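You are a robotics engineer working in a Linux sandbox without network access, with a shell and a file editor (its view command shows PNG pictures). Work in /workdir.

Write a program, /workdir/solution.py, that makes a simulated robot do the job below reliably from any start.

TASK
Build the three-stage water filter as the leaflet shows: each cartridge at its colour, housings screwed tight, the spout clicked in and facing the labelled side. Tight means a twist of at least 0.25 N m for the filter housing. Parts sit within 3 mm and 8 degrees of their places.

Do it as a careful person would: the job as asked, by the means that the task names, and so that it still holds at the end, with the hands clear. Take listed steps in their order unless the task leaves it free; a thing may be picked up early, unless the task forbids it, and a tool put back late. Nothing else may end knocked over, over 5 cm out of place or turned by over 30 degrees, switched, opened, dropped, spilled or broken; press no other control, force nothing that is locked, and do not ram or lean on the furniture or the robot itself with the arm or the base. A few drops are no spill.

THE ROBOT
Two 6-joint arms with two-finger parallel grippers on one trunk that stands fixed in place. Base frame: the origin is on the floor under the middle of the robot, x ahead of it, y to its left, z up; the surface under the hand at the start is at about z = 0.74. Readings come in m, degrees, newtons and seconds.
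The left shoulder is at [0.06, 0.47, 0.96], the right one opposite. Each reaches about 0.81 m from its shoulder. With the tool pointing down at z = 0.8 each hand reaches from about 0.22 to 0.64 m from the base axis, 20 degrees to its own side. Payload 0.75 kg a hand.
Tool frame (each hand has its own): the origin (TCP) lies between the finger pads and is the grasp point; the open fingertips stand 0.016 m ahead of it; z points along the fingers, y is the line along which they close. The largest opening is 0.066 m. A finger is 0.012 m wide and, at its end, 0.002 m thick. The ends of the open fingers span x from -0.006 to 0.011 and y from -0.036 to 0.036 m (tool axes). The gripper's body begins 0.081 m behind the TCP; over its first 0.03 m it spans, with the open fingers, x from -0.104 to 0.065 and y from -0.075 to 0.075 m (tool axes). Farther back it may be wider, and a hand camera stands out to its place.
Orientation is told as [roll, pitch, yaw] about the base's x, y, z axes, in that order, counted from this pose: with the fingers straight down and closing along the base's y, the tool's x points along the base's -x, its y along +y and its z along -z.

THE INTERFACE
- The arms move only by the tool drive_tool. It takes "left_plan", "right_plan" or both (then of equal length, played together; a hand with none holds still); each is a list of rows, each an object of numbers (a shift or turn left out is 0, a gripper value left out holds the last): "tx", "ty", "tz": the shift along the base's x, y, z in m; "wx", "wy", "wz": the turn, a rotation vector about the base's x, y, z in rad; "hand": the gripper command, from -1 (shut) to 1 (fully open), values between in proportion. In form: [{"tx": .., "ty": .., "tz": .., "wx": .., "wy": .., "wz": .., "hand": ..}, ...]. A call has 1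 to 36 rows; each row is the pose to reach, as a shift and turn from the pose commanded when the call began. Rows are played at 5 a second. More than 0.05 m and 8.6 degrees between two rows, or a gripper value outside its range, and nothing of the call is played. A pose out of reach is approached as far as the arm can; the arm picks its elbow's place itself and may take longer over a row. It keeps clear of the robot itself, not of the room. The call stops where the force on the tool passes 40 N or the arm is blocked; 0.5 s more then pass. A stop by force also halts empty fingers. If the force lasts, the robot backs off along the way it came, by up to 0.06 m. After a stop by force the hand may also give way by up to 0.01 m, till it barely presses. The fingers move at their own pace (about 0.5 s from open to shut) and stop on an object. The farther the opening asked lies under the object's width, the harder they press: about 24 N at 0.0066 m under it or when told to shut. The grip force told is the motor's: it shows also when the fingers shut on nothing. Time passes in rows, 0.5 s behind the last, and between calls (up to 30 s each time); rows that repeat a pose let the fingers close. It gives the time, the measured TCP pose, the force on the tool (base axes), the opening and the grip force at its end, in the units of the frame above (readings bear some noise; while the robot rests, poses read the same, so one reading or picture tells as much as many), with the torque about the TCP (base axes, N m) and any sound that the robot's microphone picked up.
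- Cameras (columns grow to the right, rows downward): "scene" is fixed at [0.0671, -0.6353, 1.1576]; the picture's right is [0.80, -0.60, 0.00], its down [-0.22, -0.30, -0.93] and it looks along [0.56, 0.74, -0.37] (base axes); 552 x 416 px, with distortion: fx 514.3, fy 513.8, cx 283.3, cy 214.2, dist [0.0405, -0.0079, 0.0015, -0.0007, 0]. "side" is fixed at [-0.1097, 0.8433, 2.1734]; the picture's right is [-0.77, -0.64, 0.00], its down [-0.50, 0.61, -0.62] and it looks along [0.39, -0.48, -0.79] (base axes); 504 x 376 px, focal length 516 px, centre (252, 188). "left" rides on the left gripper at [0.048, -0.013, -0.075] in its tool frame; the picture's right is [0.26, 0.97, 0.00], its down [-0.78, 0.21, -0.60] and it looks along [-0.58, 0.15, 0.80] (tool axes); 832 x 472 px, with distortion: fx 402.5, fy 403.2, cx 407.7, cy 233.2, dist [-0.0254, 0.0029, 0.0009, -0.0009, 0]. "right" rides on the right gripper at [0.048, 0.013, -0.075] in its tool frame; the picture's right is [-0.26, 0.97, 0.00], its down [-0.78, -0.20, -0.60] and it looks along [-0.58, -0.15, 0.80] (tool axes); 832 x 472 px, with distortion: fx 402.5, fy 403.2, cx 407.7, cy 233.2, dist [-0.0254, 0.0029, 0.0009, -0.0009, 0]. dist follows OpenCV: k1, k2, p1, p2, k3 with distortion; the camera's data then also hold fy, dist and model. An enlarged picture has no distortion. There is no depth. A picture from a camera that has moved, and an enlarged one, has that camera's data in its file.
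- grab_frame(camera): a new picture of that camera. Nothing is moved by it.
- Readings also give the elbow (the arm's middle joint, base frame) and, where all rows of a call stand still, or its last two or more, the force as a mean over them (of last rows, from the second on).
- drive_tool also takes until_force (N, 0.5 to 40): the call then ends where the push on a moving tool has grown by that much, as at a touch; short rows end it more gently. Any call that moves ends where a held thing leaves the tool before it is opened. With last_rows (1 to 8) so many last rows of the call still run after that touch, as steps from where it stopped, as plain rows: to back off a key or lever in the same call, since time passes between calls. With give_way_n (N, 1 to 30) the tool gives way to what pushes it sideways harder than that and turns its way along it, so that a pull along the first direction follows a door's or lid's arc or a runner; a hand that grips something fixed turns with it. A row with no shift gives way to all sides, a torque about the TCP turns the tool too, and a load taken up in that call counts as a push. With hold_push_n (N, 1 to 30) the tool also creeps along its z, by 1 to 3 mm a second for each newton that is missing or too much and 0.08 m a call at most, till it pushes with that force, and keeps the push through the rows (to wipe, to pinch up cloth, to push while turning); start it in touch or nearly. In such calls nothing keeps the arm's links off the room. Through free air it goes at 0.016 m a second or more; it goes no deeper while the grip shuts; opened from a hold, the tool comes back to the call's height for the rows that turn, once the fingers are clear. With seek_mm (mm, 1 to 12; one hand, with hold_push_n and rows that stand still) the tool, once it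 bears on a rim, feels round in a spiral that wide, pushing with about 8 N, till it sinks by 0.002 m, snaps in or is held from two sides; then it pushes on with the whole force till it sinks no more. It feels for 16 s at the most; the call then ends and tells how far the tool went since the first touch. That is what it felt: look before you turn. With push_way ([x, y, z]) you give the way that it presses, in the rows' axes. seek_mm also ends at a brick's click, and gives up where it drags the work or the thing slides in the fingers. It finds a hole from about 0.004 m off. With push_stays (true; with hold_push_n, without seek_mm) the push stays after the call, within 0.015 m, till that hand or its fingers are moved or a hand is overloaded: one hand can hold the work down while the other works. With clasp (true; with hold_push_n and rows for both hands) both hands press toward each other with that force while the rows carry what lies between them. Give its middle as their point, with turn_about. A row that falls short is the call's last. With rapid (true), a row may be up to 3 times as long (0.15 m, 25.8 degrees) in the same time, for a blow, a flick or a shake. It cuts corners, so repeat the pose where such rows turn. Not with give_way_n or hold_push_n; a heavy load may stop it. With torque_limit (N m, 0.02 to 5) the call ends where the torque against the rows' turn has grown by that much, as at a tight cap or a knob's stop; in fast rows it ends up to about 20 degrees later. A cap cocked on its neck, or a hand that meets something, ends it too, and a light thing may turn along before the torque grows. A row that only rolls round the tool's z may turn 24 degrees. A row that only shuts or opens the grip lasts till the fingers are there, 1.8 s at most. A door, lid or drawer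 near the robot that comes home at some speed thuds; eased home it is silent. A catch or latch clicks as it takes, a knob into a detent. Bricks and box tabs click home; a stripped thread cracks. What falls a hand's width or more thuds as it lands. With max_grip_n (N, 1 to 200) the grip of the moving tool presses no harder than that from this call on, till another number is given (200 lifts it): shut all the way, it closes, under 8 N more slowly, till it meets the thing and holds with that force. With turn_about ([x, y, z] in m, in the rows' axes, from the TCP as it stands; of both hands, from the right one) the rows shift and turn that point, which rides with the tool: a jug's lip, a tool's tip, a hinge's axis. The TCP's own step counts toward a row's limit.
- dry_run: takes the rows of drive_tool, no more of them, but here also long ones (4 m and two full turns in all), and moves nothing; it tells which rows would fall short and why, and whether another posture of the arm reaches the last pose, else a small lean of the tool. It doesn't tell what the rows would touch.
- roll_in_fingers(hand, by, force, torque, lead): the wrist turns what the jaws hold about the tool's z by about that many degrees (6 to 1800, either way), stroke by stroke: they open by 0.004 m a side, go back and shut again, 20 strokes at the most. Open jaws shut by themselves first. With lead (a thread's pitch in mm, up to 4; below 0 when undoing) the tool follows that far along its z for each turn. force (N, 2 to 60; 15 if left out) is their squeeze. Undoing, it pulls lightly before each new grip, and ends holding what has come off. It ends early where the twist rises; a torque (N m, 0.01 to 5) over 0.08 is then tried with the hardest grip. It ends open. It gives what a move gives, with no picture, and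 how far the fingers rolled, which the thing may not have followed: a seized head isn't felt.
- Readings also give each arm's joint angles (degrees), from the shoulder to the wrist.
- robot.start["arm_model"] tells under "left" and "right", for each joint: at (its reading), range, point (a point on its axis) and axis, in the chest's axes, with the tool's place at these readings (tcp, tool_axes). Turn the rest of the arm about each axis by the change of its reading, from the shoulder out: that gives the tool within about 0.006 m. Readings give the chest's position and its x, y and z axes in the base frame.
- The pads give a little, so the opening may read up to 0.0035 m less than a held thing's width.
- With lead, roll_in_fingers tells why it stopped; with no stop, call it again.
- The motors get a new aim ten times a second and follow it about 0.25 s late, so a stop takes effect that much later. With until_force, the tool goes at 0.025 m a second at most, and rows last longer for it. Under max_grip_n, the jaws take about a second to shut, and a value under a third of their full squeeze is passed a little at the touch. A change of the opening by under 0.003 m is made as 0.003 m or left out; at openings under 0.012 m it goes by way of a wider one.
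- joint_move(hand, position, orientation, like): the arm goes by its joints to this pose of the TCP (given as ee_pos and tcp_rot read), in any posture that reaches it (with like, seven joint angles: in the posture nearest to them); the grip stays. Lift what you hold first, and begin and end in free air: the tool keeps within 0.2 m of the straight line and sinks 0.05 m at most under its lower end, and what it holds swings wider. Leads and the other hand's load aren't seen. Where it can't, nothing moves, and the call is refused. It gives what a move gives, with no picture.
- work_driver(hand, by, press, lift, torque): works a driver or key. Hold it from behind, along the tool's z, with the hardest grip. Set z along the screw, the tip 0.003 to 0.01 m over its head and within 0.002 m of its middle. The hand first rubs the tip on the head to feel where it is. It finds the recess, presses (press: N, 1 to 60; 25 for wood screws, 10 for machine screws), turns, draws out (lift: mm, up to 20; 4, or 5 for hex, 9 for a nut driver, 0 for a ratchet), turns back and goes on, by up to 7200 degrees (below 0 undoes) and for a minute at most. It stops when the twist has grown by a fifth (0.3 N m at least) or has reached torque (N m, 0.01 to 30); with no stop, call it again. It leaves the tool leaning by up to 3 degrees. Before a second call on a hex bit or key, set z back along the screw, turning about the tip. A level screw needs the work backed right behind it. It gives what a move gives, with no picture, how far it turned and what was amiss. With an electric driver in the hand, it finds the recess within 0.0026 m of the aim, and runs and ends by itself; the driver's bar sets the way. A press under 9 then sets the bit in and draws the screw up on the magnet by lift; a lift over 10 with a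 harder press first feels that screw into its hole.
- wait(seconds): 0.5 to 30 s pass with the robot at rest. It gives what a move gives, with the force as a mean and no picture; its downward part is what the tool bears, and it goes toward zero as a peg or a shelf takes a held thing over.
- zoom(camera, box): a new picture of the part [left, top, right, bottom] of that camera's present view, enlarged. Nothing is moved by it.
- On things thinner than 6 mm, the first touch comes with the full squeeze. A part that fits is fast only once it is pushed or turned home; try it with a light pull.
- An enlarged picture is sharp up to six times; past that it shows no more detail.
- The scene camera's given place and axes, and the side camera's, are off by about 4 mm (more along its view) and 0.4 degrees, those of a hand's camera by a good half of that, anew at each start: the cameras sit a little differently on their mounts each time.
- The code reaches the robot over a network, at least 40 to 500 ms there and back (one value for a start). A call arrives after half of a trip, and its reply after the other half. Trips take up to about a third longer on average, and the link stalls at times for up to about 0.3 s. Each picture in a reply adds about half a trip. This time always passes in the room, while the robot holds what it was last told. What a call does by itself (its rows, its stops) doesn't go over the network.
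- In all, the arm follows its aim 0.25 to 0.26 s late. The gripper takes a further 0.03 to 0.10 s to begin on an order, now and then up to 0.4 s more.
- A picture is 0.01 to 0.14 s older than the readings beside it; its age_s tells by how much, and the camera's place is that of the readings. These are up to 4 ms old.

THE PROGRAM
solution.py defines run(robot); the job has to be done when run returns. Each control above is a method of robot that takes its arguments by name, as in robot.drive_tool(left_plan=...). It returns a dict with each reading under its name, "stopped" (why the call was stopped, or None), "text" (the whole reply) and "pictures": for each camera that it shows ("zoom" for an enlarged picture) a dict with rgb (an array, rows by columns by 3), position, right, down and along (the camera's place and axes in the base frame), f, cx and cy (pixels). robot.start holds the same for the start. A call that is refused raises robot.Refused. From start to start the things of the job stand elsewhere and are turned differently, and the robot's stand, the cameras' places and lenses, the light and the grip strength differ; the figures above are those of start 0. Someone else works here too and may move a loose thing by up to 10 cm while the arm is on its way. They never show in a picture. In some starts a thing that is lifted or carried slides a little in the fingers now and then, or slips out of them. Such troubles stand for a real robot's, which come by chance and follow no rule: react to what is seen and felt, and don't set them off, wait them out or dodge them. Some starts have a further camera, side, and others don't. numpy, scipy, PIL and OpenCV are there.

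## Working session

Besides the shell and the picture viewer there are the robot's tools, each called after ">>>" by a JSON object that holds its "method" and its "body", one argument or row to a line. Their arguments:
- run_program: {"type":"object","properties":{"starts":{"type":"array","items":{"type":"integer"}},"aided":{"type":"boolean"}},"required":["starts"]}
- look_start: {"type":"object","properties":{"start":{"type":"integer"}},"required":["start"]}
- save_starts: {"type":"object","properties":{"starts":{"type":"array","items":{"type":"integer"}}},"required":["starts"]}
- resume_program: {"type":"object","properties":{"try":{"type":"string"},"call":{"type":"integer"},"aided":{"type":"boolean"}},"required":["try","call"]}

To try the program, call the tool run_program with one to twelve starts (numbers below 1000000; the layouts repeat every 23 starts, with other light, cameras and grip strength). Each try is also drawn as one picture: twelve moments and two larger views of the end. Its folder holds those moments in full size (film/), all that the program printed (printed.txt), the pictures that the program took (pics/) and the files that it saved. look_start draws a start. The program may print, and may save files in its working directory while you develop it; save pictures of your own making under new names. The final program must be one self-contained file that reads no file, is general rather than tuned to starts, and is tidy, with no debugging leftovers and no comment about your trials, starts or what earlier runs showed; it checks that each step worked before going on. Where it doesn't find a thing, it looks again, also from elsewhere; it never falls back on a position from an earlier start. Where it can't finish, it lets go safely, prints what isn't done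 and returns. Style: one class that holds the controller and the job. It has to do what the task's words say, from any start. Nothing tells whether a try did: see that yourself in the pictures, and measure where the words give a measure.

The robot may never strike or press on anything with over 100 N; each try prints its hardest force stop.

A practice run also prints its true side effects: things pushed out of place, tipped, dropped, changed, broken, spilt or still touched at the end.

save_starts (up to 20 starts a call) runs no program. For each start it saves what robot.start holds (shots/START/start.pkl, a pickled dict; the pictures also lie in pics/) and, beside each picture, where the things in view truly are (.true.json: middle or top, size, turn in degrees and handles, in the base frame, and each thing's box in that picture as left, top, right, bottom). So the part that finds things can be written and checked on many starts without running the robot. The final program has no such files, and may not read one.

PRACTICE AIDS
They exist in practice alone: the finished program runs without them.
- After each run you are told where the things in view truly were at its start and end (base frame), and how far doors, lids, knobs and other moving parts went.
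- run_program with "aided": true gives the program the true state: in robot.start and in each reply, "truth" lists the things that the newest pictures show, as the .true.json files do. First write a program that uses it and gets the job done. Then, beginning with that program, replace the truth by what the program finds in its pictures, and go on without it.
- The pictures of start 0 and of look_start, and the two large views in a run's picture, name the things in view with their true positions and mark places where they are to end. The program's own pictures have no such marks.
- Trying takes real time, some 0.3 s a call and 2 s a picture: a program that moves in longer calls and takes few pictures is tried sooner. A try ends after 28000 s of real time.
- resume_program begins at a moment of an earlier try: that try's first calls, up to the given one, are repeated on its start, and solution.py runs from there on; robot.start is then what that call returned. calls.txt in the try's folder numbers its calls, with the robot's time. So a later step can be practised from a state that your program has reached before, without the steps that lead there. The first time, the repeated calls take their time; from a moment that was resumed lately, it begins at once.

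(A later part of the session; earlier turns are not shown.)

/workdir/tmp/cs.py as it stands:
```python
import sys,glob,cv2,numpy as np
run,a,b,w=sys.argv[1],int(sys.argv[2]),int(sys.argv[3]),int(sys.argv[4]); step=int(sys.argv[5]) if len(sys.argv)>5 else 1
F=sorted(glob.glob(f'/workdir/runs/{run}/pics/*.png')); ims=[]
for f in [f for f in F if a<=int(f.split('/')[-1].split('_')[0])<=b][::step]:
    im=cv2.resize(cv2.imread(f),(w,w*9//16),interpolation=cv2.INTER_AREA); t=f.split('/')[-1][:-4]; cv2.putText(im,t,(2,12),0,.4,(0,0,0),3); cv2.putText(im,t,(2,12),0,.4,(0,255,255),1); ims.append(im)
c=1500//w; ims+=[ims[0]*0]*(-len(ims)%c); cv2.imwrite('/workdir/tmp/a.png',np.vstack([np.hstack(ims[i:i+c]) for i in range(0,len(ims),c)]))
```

>>> {"method": "run_program", "body": {
  "starts": [117,119,120,122,123,126,127,128,130,132,134,137],
  "aided": false
}}

```text
start 117: the program ran to its end; ended at 1767 s after 700 calls; force stops 1, the hardest at 40 N; side effects: none; picture: runs/041_start117/film.png
truly, at the start (base frame, m): filter base middle [0.565, 0.04, 0.77], turned 94.0 degrees; sealing ring middle [0.48, 0.319, 0.753], turned -93.0 degrees; white filter cartridge middle [0.66, 0.406, 0.79], turned -93.0 degrees; sealing ring middle [0.568, 0.315, 0.753], turned -93.0 degrees; black filter cartridge middle [0.484, 0.414, 0.79], turned -93.0 degrees; sealing ring middle [0.656, 0.311, 0.753], turned -93.0 degrees; orange filter cartridge middle [0.572, 0.41, 0.79], turned -93.0 degrees; filter housing middle [0.474, -0.239, 0.772], turned -103.0 degrees; filter housing middle [0.577, -0.221, 0.801], turned -93.0 degrees; filter housing middle [0.665, -0.225, 0.801], turned -93.0 degrees; filter spout middle [0.571, -0.321, 0.818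], turned -93.0 degrees; cartridge tray middle [0.57, 0.36, 0.747], turned -93.0 degrees; housing tray middle [0.575, -0.266, 0.751], turned -93.0 degrees
truly, at the end (base frame, m): filter base middle [0.325, 0.026, 0.77], turned -127.0 degrees; sealing ring middle [0.289, -0.023, 0.771], turned -133.0 degrees; white filter cartridge middle [0.388, 0.113, 0.831], turned -162.0 degrees; sealing ring middle [0.338, 0.045, 0.771], turned -130.0 degrees; black filter cartridge middle [0.338, 0.045, 0.831], turned -124.0 degrees; sealing ring middle [0.389, 0.112, 0.771], turned -123.0 degrees; orange filter cartridge middle [0.289, -0.022, 0.831], turned -143.0 degrees; filter housing middle [0.289, -0.023, 0.831], turned -61.0 degrees; filter housing middle [0.389, 0.112, 0.831], turned -18.0 degrees; filter housing middle [0.339, 0.045, 0.831], turned -55.0 degrees; filter spout middle [0.227, -0.057, 0.846], turned -127.0 degrees; cartridge tray middle [0.57, 0.36, 0.747], turned -92.0 degrees; housing tray middle [0.575, -0.266, 0.751], turned -93.0 degrees
The filter is built.

start 119: the program ran to its end; ended at 1671 s after 603 calls; force stops 0; side effects: none; picture: runs/041_start119/film.png
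truly, at the start (base frame, m): filter base middle [0.482, -0.003, 0.77], turned -146.0 degrees; sealing ring middle [0.489, 0.333, 0.753], turned -88.0 degrees; white filter cartridge middle [0.661, 0.434, 0.79], turned -88.0 degrees; sealing ring middle [0.576, 0.336, 0.753], turned -88.0 degrees; black filter cartridge middle [0.485, 0.428, 0.79], turned -88.0 degrees; sealing ring middle [0.664, 0.339, 0.753], turned -88.0 degrees; orange filter cartridge middle [0.573, 0.431, 0.79], turned -88.0 degrees; filter housing middle [0.467, -0.213, 0.801], turned -87.0 degrees; filter housing middle [0.555, -0.209, 0.801], turned -87.0 degrees; filter housing middle [0.643, -0.204, 0.801], turned -87.0 degrees; filter spout middle [0.559, -0.309, 0.818], turned -87.0 degrees; cartridge tray middle [0.575, 0.381, 0.747], turned -88.0 degrees
truly, at the end (base frame, m): filter base middle [0.319, -0.004, 0.77], turned -112.0 degrees; sealing ring middle [0.296, -0.061, 0.771], turned 100.0 degrees; white filter cartridge middle [0.359, 0.096, 0.831], turned -169.0 degrees; sealing ring middle [0.327, 0.019, 0.771], turned -139.0 degrees; black filter cartridge middle [0.328, 0.018, 0.831], turned -145.0 degrees; sealing ring middle [0.36, 0.097, 0.771], turned -118.0 degrees; orange filter cartridge middle [0.296, -0.059, 0.831], turned -122.0 degrees; filter housing middle [0.359, 0.096, 0.831], turned -20.0 degrees; filter housing middle [0.328, 0.018, 0.831], turned -34.0 degrees; filter housing middle [0.296, -0.06, 0.831], turned -70.0 degrees; filter spout middle [0.244, -0.11, 0.846], turned -110.0 degrees; cartridge tray middle [0.575, 0.381, 0.747], turned -88.0 degrees; housing tray middle [0.557, -0.254, 0.751], turned -87.0 degrees
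The filter is built.

start 120: the program ran to its end; ended at 1625 s after 630 calls; force stops 0; side effects: none; picture: runs/041_start120/film.png
truly, at the start (base frame, m): filter base middle [0.484, -0.076, 0.77], turned 11.0 degrees; sealing ring middle [0.46, 0.239, 0.753], turned -93.0 degrees; white filter cartridge middle [0.64, 0.325, 0.79], turned -93.0 degrees; sealing ring middle [0.548, 0.235, 0.753], turned -93.0 degrees; black filter cartridge middle [0.465, 0.334, 0.79], turned -93.0 degrees; sealing ring middle [0.636, 0.23, 0.753], turned -93.0 degrees; orange filter cartridge middle [0.552, 0.329, 0.79], turned -93.0 degrees; filter housing middle [0.399, -0.311, 0.768], turned 97.0 degrees; filter housing middle [0.58, -0.316, 0.801], turned -91.0 degrees; filter housing middle [0.668, -0.318, 0.801], turned -91.0 degrees; filter spout middle [0.577, -0.416, 0.818], turned -91.0 degrees; cartridge tray middle [0.55, 0.279, 0.747], turned -93.0 degrees
truly, at the end (base frame, m): filter base middle [0.368, -0.051, 0.77], turned -48.0 degrees; sealing ring middle [0.407, -0.096, 0.771], turned 156.0 degrees; white filter cartridge middle [0.295, 0.03, 0.831], turned -159.0 degrees; sealing ring middle [0.352, -0.034, 0.771], turned -129.0 degrees; black filter cartridge middle [0.351, -0.033, 0.831], turned -25.0 degrees; sealing ring middle [0.296, 0.03, 0.771], turned -123.0 degrees; orange filter cartridge middle [0.408, -0.096, 0.831], turned -61.0 degrees; filter housing middle [0.408, -0.096, 0.831], turned -73.0 degrees; filter housing middle [0.296, 0.029, 0.831], turned 40.0 degrees; filter housing middle [0.352, -0.034, 0.831], turned 0.0 degrees; filter spout middle [0.43, -0.164, 0.846], turned -47.0 degrees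; housing tray middle [0.579, -0.361, 0.751], turned -91.0 degrees; cartridge tray middle [0.55, 0.28, 0.747], turned -93.0 degrees
The filter is built.

start 122: the program ran to its end; ended at 2057 s after 774 calls; force stops 2, the hardest at 40 N; side effects: none; picture: runs/041_start122/film.png
truly, at the start (base frame, m): filter base middle [0.599, 0.035, 0.77], turned 71.0 degrees; sealing ring middle [0.464, 0.331, 0.753], turned -94.0 degrees; white filter cartridge middle [0.646, 0.414, 0.79], turned -94.0 degrees; sealing ring middle [0.552, 0.325, 0.753], turned -94.0 degrees; black filter cartridge middle [0.47, 0.426, 0.79], turned -94.0 degrees; sealing ring middle [0.64, 0.319, 0.753], turned -94.0 degrees; orange filter cartridge middle [0.558, 0.42, 0.79], turned -94.0 degrees; filter housing middle [0.492, -0.257, 0.772], turned 2.0 degrees; filter housing middle [0.546, -0.24, 0.801], turned -98.0 degrees; filter housing middle [0.634, -0.252, 0.801], turned -98.0 degrees; filter spout middle [0.532, -0.339, 0.818], turned -98.0 degrees; cartridge tray middle [0.555, 0.37, 0.747], turned -94.0 degrees
truly, at the end (base frame, m): filter base middle [0.332, 0.005, 0.77], turned -62.0 degrees; sealing ring middle [0.36, -0.049, 0.771], turned 160.0 degrees; white filter cartridge middle [0.28, 0.1, 0.831], turned 170.0 degrees; sealing ring middle [0.32, 0.026, 0.771], turned -136.0 degrees; black filter cartridge middle [0.321, 0.027, 0.831], turned -117.0 degrees; sealing ring middle [0.281, 0.101, 0.771], turned -135.0 degrees; orange filter cartridge middle [0.361, -0.048, 0.831], turned -133.0 degrees; filter housing middle [0.36, -0.048, 0.831], turned 127.0 degrees; filter housing middle [0.281, 0.1, 0.831], turned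 -26.0 degrees; filter housing middle [0.32, 0.026, 0.831], turned -29.0 degrees; filter spout middle [0.365, -0.119, 0.846], turned -62.0 degrees; cartridge tray middle [0.554, 0.37, 0.747], turned -94.0 degrees; housing tray middle [0.541, -0.285, 0.751], turned -98.0 degrees
Trying again, since the base isn't where it was.
Trying again, since the housing isn't seen in the fingers.
Trying again, since the housing doesn't sit right.
The filter is built.

start 123: the program ran to its end; ended at 1500 s after 606 calls; force stops 0; side effects: none; picture: runs/041_start123/film.png
truly, at the start (base frame, m): filter base middle [0.498, 0.017, 0.77], turned -57.0 degrees; sealing ring middle [0.476, 0.277, 0.753], turned -93.0 degrees; white filter cartridge middle [0.657, 0.361, 0.79], turned -93.0 degrees; sealing ring middle [0.564, 0.272, 0.753], turned -93.0 degrees; black filter cartridge middle [0.481, 0.372, 0.79], turned -93.0 degrees; sealing ring middle [0.651, 0.267, 0.753], turned -93.0 degrees; orange filter cartridge middle [0.569, 0.366, 0.79], turned -93.0 degrees; filter housing middle [0.479, -0.264, 0.801], turned -100.0 degrees; filter housing middle [0.566, -0.279, 0.801], turned -100.0 degrees; filter housing middle [0.653, -0.294, 0.801], turned -100.0 degrees; filter spout middle [0.548, -0.377, 0.818], turned -100.0 degrees; housing tray middle [0.558, -0.323, 0.751], turned -100.0 degrees; cartridge tray middle [0.566, 0.317, 0.747], turned -93.0 degrees
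truly, at the end (base frame, m): filter base middle [0.366, 0.009, 0.77], turned -72.0 degrees; sealing ring middle [0.385, -0.047, 0.771], turned 48.0 degrees; white filter cartridge middle [0.332, 0.111, 0.831], turned 173.0 degrees; sealing ring middle [0.358, 0.032, 0.771], turned -126.0 degrees; black filter cartridge middle [0.358, 0.031, 0.831], turned -97.0 degrees; sealing ring middle [0.332, 0.111, 0.771], turned -128.0 degrees; orange filter cartridge middle [0.385, -0.048, 0.831], turned -160.0 degrees; filter housing middle [0.332, 0.111, 0.831], turned 31.0 degrees; filter housing middle [0.358, 0.032, 0.831], turned 3.0 degrees; filter housing middle [0.385, -0.048, 0.831], turned -61.0 degrees; filter spout middle [0.378, -0.119, 0.846], turned -71.0 degrees; housing tray middle [0.558, -0.323, 0.751], turned -100.0 degrees; cartridge tray middle [0.566, 0.317, 0.747], turned -93.0 degrees
The filter is built.

start 126: the program ran to its end; ended at 1580 s after 618 calls; force stops 0; side effects: none; picture: runs/041_start126/film.png
truly, at the start (base frame, m): filter base middle [0.52, 0.038, 0.77], turned -41.0 degrees; sealing ring middle [0.471, 0.321, 0.753], turned -81.0 degrees; white filter cartridge middle [0.63, 0.443, 0.79], turned -81.0 degrees; sealing ring middle [0.558, 0.335, 0.753], turned -81.0 degrees; black filter cartridge middle [0.456, 0.415, 0.79], turned -81.0 degrees; sealing ring middle [0.645, 0.349, 0.753], turned -81.0 degrees; orange filter cartridge middle [0.543, 0.429, 0.79], turned -81.0 degrees; filter housing middle [0.447, -0.252, 0.772], turned -93.0 degrees; filter housing middle [0.551, -0.206, 0.801], turned -91.0 degrees; filter housing middle [0.639, -0.207, 0.801], turned -91.0 degrees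; filter spout middle [0.549, -0.306, 0.818], turned -91.0 degrees; cartridge tray middle [0.551, 0.38, 0.747], turned -81.0 degrees
truly, at the end (base frame, m): filter base middle [0.318, 0.04, 0.77], turned -70.0 degrees; sealing ring middle [0.338, -0.017, 0.771], turned -107.0 degrees; white filter cartridge middle [0.28, 0.141, 0.831], turned -145.0 degrees; sealing ring middle [0.311, 0.062, 0.771], turned -129.0 degrees; black filter cartridge middle [0.309, 0.062, 0.831], turned -127.0 degrees; sealing ring middle [0.282, 0.141, 0.771], turned -125.0 degrees; orange filter cartridge middle [0.339, -0.017, 0.831], turned -155.0 degrees; filter housing middle [0.338, -0.017, 0.831], turned -57.0 degrees; filter housing middle [0.281, 0.141, 0.831], turned 9.0 degrees; filter housing middle [0.31, 0.062, 0.831], turned -54.0 degrees; filter spout middle [0.333, -0.086, 0.846], turned -73.0 degrees; cartridge tray middle [0.551, 0.38, 0.747], turned -81.0 degrees; housing tray middle [0.551, -0.251, 0.751], turned -91.0 degrees
The filter is built.

start 127: the program ran to its end; ended at 1681 s after 624 calls; force stops 0; side effects: none; picture: runs/041_start127/film.png
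truly, at the start (base frame, m): filter base middle [0.561, 0.073, 0.77], turned 152.0 degrees; sealing ring middle [0.461, 0.313, 0.753], turned -94.0 degrees; white filter cartridge middle [0.644, 0.394, 0.79], turned -94.0 degrees; sealing ring middle [0.549, 0.306, 0.753], turned -94.0 degrees; black filter cartridge middle [0.468, 0.407, 0.79], turned -94.0 degrees; sealing ring middle [0.636, 0.299, 0.753], turned -94.0 degrees; orange filter cartridge middle [0.556, 0.401, 0.79], turned -94.0 degrees; filter housing middle [0.481, -0.22, 0.772], turned -115.0 degrees; filter housing middle [0.573, -0.206, 0.801], turned -97.0 degrees; filter housing middle [0.66, -0.217, 0.801], turned -97.0 degrees; filter spout middle [0.559, -0.305, 0.818], turned -97.0 degrees; cartridge tray middle [0.552, 0.351, 0.747], turned -94.0 degrees
truly, at the end (base frame, m): filter base middle [0.309, 0.01, 0.77], turned -126.0 degrees; sealing ring middle [0.274, -0.038, 0.771], turned -127.0 degrees; white filter cartridge middle [0.372, 0.098, 0.831], turned -162.0 degrees; sealing ring middle [0.324, 0.03, 0.771], turned -133.0 degrees; black filter cartridge middle [0.324, 0.031, 0.831], turned -146.0 degrees; sealing ring middle [0.372, 0.098, 0.771], turned -134.0 degrees; orange filter cartridge middle [0.274, -0.038, 0.831], turned -149.0 degrees; filter housing middle [0.274, -0.038, 0.831], turned -70.0 degrees; filter housing middle [0.373, 0.098, 0.831], turned -14.0 degrees; filter housing middle [0.324, 0.03, 0.831], turned -66.0 degrees; filter spout middle [0.213, -0.073, 0.846], turned -127.0 degrees; cartridge tray middle [0.552, 0.351, 0.747], turned -94.0 degrees
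The filter is built.

start 128: the program ran to its end; ended at 1573 s after 607 calls; force stops 0; side effects: none; picture: runs/041_start128/film.png
truly, at the start (base frame, m): filter base middle [0.574, 0.038, 0.77], turned -113.0 degrees; sealing ring middle [0.465, 0.315, 0.753], turned -85.0 degrees; white filter cartridge middle [0.632, 0.425, 0.79], turned -85.0 degrees; sealing ring middle [0.552, 0.323, 0.753], turned -85.0 degrees; black filter cartridge middle [0.456, 0.41, 0.79], turned -85.0 degrees; sealing ring middle [0.64, 0.331, 0.753], turned -85.0 degrees; orange filter cartridge middle [0.544, 0.417, 0.79], turned -85.0 degrees; filter housing middle [0.472, -0.222, 0.801], turned -97.0 degrees; filter housing middle [0.559, -0.232, 0.801], turned -97.0 degrees; filter housing middle [0.646, -0.242, 0.801], turned -97.0 degrees; filter spout middle [0.546, -0.331, 0.818], turned -97.0 degrees; cartridge tray middle [0.548, 0.368, 0.747], turned -85.0 degrees
truly, at the end (base frame, m): filter base middle [0.331, 0.009, 0.77], turned -92.0 degrees; sealing ring middle [0.329, -0.051, 0.771], turned 99.0 degrees; white filter cartridge middle [0.335, 0.116, 0.831], turned -140.0 degrees; sealing ring middle [0.331, 0.033, 0.771], turned -132.0 degrees; black filter cartridge middle [0.332, 0.034, 0.831], turned -81.0 degrees; sealing ring middle [0.335, 0.117, 0.771], turned -132.0 degrees; orange filter cartridge middle [0.328, -0.051, 0.831], turned 175.0 degrees; filter housing middle [0.335, 0.117, 0.831], turned -35.0 degrees; filter housing middle [0.332, 0.033, 0.831], turned -41.0 degrees; filter housing middle [0.329, -0.051, 0.831], turned -62.0 degrees; filter spout middle [0.297, -0.116, 0.846], turned -90.0 degrees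; cartridge tray middle [0.548, 0.368, 0.747], turned -85.0 degrees; housing tray middle [0.554, -0.277, 0.751], turned -97.0 degrees
The filter is built.

start 130: the program ran to its end; ended at 2166 s after 799 calls; force stops 0; side effects: none; picture: runs/041_start130/film.png
truly, at the start (base frame, m): filter base middle [0.494, -0.004, 0.77], turned 32.0 degrees; sealing ring middle [0.479, 0.228, 0.753], turned -96.0 degrees; white filter cartridge middle [0.664, 0.303, 0.79], turned -96.0 degrees; sealing ring middle [0.566, 0.219, 0.753], turned -96.0 degrees; black filter cartridge middle [0.489, 0.323, 0.79], turned -96.0 degrees; sealing ring middle [0.653, 0.209, 0.753], turned -96.0 degrees; orange filter cartridge middle [0.577, 0.313, 0.79], turned -96.0 degrees; filter housing middle [0.455, -0.382, 0.772], turned 114.0 degrees; filter housing middle [0.542, -0.321, 0.801], turned -82.0 degrees; filter housing middle [0.629, -0.309, 0.801], turned -82.0 degrees; filter spout middle [0.554, -0.42, 0.818], turned -82.0 degrees; housing tray middle [0.548, -0.365, 0.751], turned -82.0 degrees; cartridge tray middle [0.571, 0.263, 0.747], turned -96.0 degrees
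truly, at the end (base frame, m): filter base middle [0.359, -0.051, 0.77], turned -44.0 degrees; sealing ring middle [0.401, -0.093, 0.771], turned 148.0 degrees; white filter cartridge middle [0.282, 0.025, 0.831], turned 153.0 degrees; sealing ring middle [0.341, -0.034, 0.771], turned -132.0 degrees; black filter cartridge middle [0.342, -0.034, 0.831], turned -128.0 degrees; sealing ring middle [0.282, 0.025, 0.771], turned -124.0 degrees; orange filter cartridge middle [0.402, -0.092, 0.831], turned -58.0 degrees; filter housing middle [0.402, -0.093, 0.831], turned -120.0 degrees; filter housing middle [0.281, 0.024, 0.831], turned 100.0 degrees; filter housing middle [0.342, -0.034, 0.831], turned -22.0 degrees; filter spout middle [0.428, -0.159, 0.846], turned -44.0 degrees; housing tray middle [0.548, -0.365, 0.751], turned -82.0 degrees; cartridge tray middle [0.57, 0.264, 0.747], turned -96.0 degrees
Trying again, since the base isn't where it was.
Trying again, since the housing is no longer where it was.
Trying again, since the spout has slipped in the fingers.
Trying again, since the spout doesn't go on.
The filter is built.

start 132: the program ran to its end; ended at 1832 s after 642 calls; force stops 0; side effects: none; picture: runs/041_start132/film.png
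truly, at the start (base frame, m): filter base middle [0.505, -0.015, 0.77], turned -34.0 degrees; sealing ring middle [0.468, 0.259, 0.753], turned -99.0 degrees; white filter cartridge middle [0.657, 0.324, 0.79], turned -99.0 degrees; sealing ring middle [0.555, 0.245, 0.753], turned -99.0 degrees; black filter cartridge middle [0.483, 0.352, 0.79], turned -99.0 degrees; sealing ring middle [0.642, 0.231, 0.753], turned -99.0 degrees; orange filter cartridge middle [0.57, 0.338, 0.79], turned -99.0 degrees; filter housing middle [0.424, -0.307, 0.802], turned -9.0 degrees; filter housing middle [0.556, -0.273, 0.801], turned -88.0 degrees; filter housing middle [0.644, -0.27, 0.801], turned -88.0 degrees; filter spout middle [0.559, -0.373, 0.818], turned -88.0 degrees; cartridge tray middle [0.562, 0.289, 0.747], turned -99.0 degrees
truly, at the end (base frame, m): filter base middle [0.328, -0.035, 0.77], turned -58.0 degrees; sealing ring middle [0.361, -0.085, 0.771], turned 156.0 degrees; white filter cartridge middle [0.271, 0.056, 0.831], turned 171.0 degrees; sealing ring middle [0.315, -0.014, 0.771], turned -142.0 degrees; black filter cartridge middle [0.315, -0.015, 0.831], turned -145.0 degrees; sealing ring middle [0.271, 0.056, 0.771], turned -146.0 degrees; orange filter cartridge middle [0.361, -0.086, 0.831], turned -71.0 degrees; filter housing middle [0.36, -0.086, 0.831], turned 4.0 degrees; filter housing middle [0.27, 0.056, 0.831], turned -14.0 degrees; filter housing middle [0.315, -0.015, 0.831], turned -22.0 degrees; filter spout middle [0.371, -0.156, 0.846], turned -57.0 degrees; housing tray middle [0.555, -0.318, 0.751], turned -88.0 degrees; cartridge tray middle [0.562, 0.289, 0.747], turned -99.0 degrees
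Trying again, since the sealing ring has slipped in the fingers.
The filter is built.

start 134: the program ran to its end; ended at 1609 s after 676 calls; force stops 1, the hardest at 40 N; side effects: none; picture: runs/041_start134/film.png
truly, at the start (base frame, m): filter base middle [0.53, 0.034, 0.77], turned -5.0 degrees; sealing ring middle [0.527, 0.262, 0.753], turned -83.0 degrees; white filter cartridge middle [0.69, 0.377, 0.79], turned -83.0 degrees; sealing ring middle [0.614, 0.272, 0.753], turned -83.0 degrees; black filter cartridge middle [0.516, 0.356, 0.79], turned -83.0 degrees; sealing ring middle [0.702, 0.283, 0.753], turned -83.0 degrees; orange filter cartridge middle [0.603, 0.366, 0.79], turned -83.0 degrees; filter housing middle [0.496, -0.321, 0.772], turned -109.0 degrees; filter housing middle [0.611, -0.289, 0.801], turned -104.0 degrees; filter housing middle [0.696, -0.31, 0.801], turned -104.0 degrees; filter spout middle [0.586, -0.386, 0.818], turned -104.0 degrees
truly, at the end (base frame, m): filter base middle [0.34, -0.006, 0.77], turned -48.0 degrees; sealing ring middle [0.38, -0.051, 0.771], turned -157.0 degrees; white filter cartridge middle [0.268, 0.074, 0.831], turned -180.0 degrees; sealing ring middle [0.324, 0.012, 0.771], turned -115.0 degrees; black filter cartridge middle [0.324, 0.012, 0.831], turned -129.0 degrees; sealing ring middle [0.268, 0.074, 0.771], turned 88.0 degrees; orange filter cartridge middle [0.379, -0.051, 0.831], turned -172.0 degrees; filter housing middle [0.38, -0.051, 0.831], turned -75.0 degrees; filter housing middle [0.267, 0.074, 0.831], turned 4.0 degrees; filter housing middle [0.324, 0.011, 0.831], turned -9.0 degrees; filter spout middle [0.401, -0.119, 0.846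], turned -48.0 degrees; housing tray middle [0.6, -0.333, 0.751], turned -104.0 degrees; cartridge tray middle [0.609, 0.317, 0.747], turned -83.0 degrees
Trying again, since the sealing ring has slipped in the fingers.
The filter is built.

start 137: the program ran to its end; ended at 1954 s after 695 calls; force stops 0; side effects: none; picture: runs/041_start137/film.png
truly, at the start (base frame, m): filter base middle [0.493, 0.104, 0.77], turned -72.0 degrees; sealing ring middle [0.419, 0.373, 0.753], turned -87.0 degrees; white filter cartridge middle [0.589, 0.477, 0.79], turned -87.0 degrees; sealing ring middle [0.507, 0.378, 0.753], turned -87.0 degrees; black filter cartridge middle [0.414, 0.467, 0.79], turned -87.0 degrees; sealing ring middle [0.595, 0.382, 0.753], turned -87.0 degrees; orange filter cartridge middle [0.502, 0.472, 0.79], turned -87.0 degrees; filter housing middle [0.403, -0.152, 0.801], turned -86.0 degrees; filter housing middle [0.49, -0.146, 0.801], turned -86.0 degrees; filter housing middle [0.578, -0.139, 0.801], turned -86.0 degrees; filter spout middle [0.496, -0.245, 0.818], turned -86.0 degrees; cartridge tray middle [0.504, 0.422, 0.747], turned -87.0 degrees; housing tray middle [0.494, -0.19, 0.751], turned -86.0 degrees; water filter leaflet middle [0.776, 0.043, 0.873], turned -89.0 degrees
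truly, at the end (base frame, m): filter base middle [0.258, 0.054, 0.77], turned -89.0 degrees; sealing ring middle [0.26, -0.005, 0.771], turned -133.0 degrees; white filter cartridge middle [0.257, 0.163, 0.831], turned 177.0 degrees; sealing ring middle [0.257, 0.079, 0.771], turned -140.0 degrees; black filter cartridge middle [0.259, 0.079, 0.831], turned 178.0 degrees; sealing ring middle [0.255, 0.162, 0.771], turned -143.0 degrees; orange filter cartridge middle [0.259, -0.005, 0.831], turned -149.0 degrees; filter housing middle [0.256, 0.162, 0.831], turned -10.0 degrees; filter housing middle [0.258, 0.078, 0.831], turned -16.0 degrees; filter housing middle [0.26, -0.006, 0.831], turned -44.0 degrees; filter spout middle [0.232, -0.071, 0.846], turned -89.0 degrees; cartridge tray middle [0.504, 0.422, 0.747], turned -87.0 degrees; housing tray middle [0.494, -0.19, 0.751], turned -86.0 degrees
Trying again, since the spout doesn't go on.
Trying again, since the spout doesn't go on.
The filter is built.
```

```bash
cd /workdir; cat > tmp/chk.py <<'E'
import numpy as np
# base, white housing, orange housing, spout (mm), spout yaw
D={20:(305,43,263,142,329,-13,328,-84,-66),21:(296,-9,324,95,280,-67,235,-122,-105),22:(260,42,271,150,254,-17,219,-80,-94),92:(330,13,403,93,289,-31,223,-59,-132),
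93:(334,-2,274,88,367,-52,379,-121,-58),95:(323,-8,376,87,294,-60,237,-103,-118),98:(338,-4,272,82,374,-51,391,-120,-53),101:(372,-1,310,88,406,-50,419,-121,-54),
102:(358,-53,371,54,351,-113,314,-175,-95),106:(340,9,402,97,305,-40,243,-76,-125),108:(322,34,279,133,346,-21,346,-92,-67),110:(321,1,352,105,304,-56,258,-110,-108),
117:(325,26,389,112,289,-23,227,-57,-127),119:(319,-4,359,96,296,-60,244,-110,-110),120:(368,-51,296,29,408,-96,430,-164,-47),122:(332,5,281,100,360,-48,365,-119,-62),
123:(366,9,332,111,385,-48,378,-119,-71),126:(318,40,281,141,338,-17,333,-86,-73),127:(309,10,373,98,274,-38,213,-73,-127),128:(331,9,335,117,329,-51,297,-116,-90),
130:(359,-51,281,24,402,-93,428,-159,-44),132:(328,-35,270,56,360,-86,371,-156,-57),134:(340,-6,267,74,380,-51,401,-119,-48),137:(258,54,256,162,260,-6,232,-71,-89)}
for k,v in D.items():
    b,w,o,s=np.array(v[:8]).reshape(4,2)@[1,1j]; u=(o-w)/abs(o-w); p=(s-b)/u
    print(k,'%.1f %.1f yaw %.1f |'%(p.real,p.imag,v[8]-np.degrees(np.angle(u))),end=' ')
E
python3 tmp/chk.py; python3 tmp/cs.py 041_start122 545 700 187; cp tmp/a.png tmp/b.png; python3 tmp/cs.py 041_start130 470 799 150
```

```text
20 125.9 -28.6 yaw 0.9 | 21 125.0 -29.2 yaw 0.2 | 22 125.5 -28.4 yaw 1.8 | 92 125.4 -30.0 yaw 0.6 | 93 124.0 -28.4 yaw -1.6 | 95 124.9 -28.8 yaw 1.2 | 98 124.3 -28.5 yaw -0.5 | 101 125.3 -29.9 yaw 1.2 | 102 126.4 -29.2 yaw 1.8 | 106 125.4 -30.0 yaw 0.3 | 108 125.1 -28.3 yaw -0.5 | 110 124.4 -28.7 yaw -1.4 | 117 125.0 -29.3 yaw -0.5 | 119 126.4 -29.9 yaw 2.0 | 120 125.5 -29.2 yaw 1.1 | 122 124.9 -29.3 yaw -0.1 | 123 125.2 -29.1 yaw 0.6 | 126 123.6 -28.6 yaw -2.8 | 127 123.6 -28.8 yaw -0.9 | 128 126.1 -29.5 yaw 2.0 | 130 124.7 -29.7 yaw 0.0 | 132 125.2 -28.5 yaw 0.6 | 134 124.7 -30.5 yaw -0.1 | 137 124.3 -29.0 yaw -0.4 | 
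```

View /workdir/tmp/b.png

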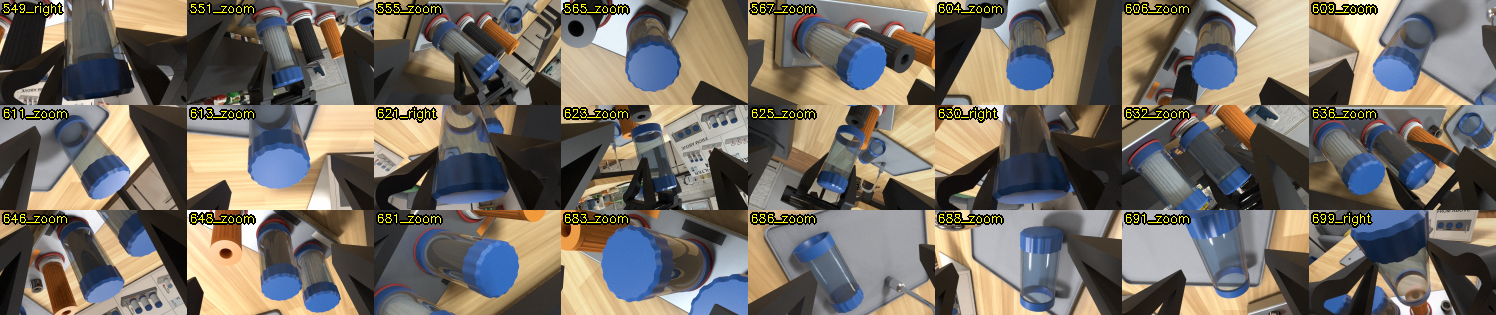

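View /workdir/tmp/a.png

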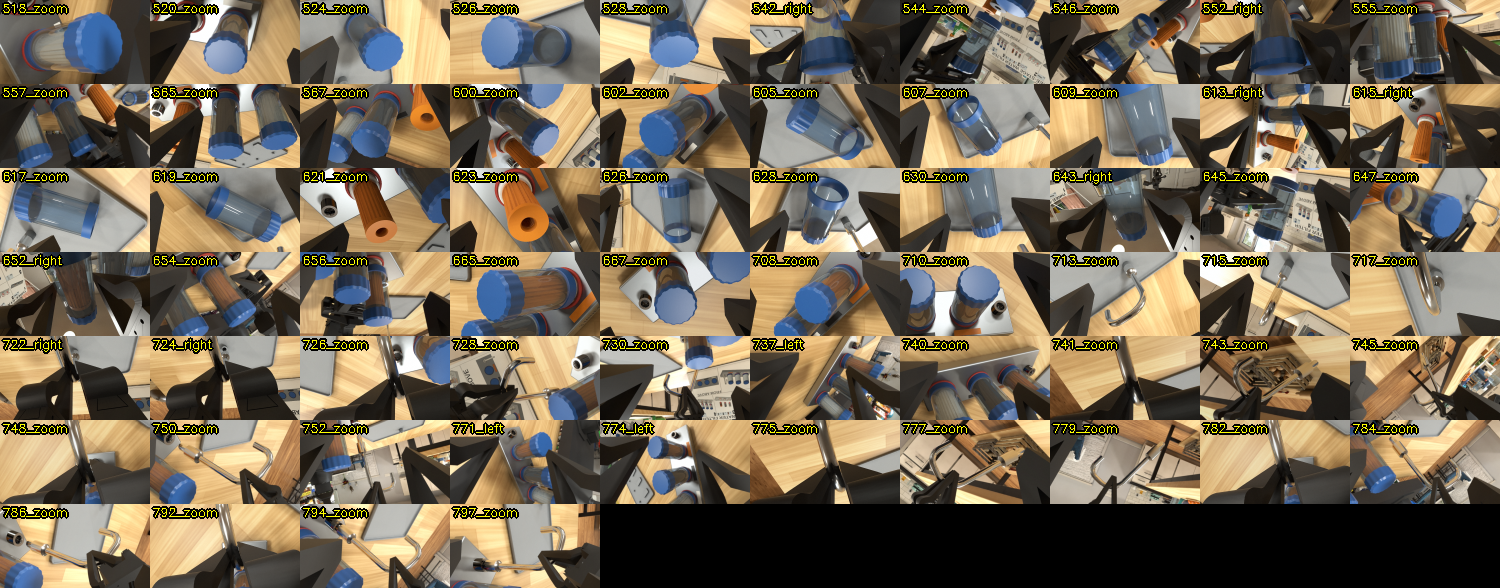

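```bash
cd /workdir; for s in 122 130 137; do ls runs/041_start$s/pics/*.png | tail -1; wc -l < runs/041_start$s/calls.txt; done; python3 tmp/cs.py 041_start122 699 860 187; cp tmp/a.png tmp/b.png; python3 tmp/cs.py 041_start137 670 999 187
```

```text
runs/041_start122/pics/833_zoom.png
774
runs/041_start130/pics/860_zoom.png
799
runs/041_start137/pics/752_zoom.png
695
```

View /workdir/tmp/b.png

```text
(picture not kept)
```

View /workdir/tmp/a.png

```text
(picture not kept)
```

```bash
cd /workdir; cmp solution.py runs/041_start137/solution.py && cmp solution.py runs/040_start20/solution.py && echo same; grep -nE "^(import|from|class) " solution.py; grep -nEi "open\(|pickle|imwrite|imread|truth|/workdir|debug|todo|trial|print\(" solution.py
```

```text
same
6:from contextlib import suppress
7:from itertools import islice
8:from types import SimpleNamespace as Record
10:import cv2
11:import numpy as np
12:from scipy import ndimage
13:from scipy.spatial import cKDTree
14:from scipy.spatial.transform import Rotation
752:class FilterBuilder:
1614:            if not self.reopen() and self.carry(part, moved(seat, play * UP) @ kind.turns, kind.entry - kind.release + HOVER):
1628:    def reopen(self):
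1666:                print(f"Trying again, since {trouble}.")
1675:        print(f"Not fitted: {', '.join(left)}." if left else "The filter is built.")
```

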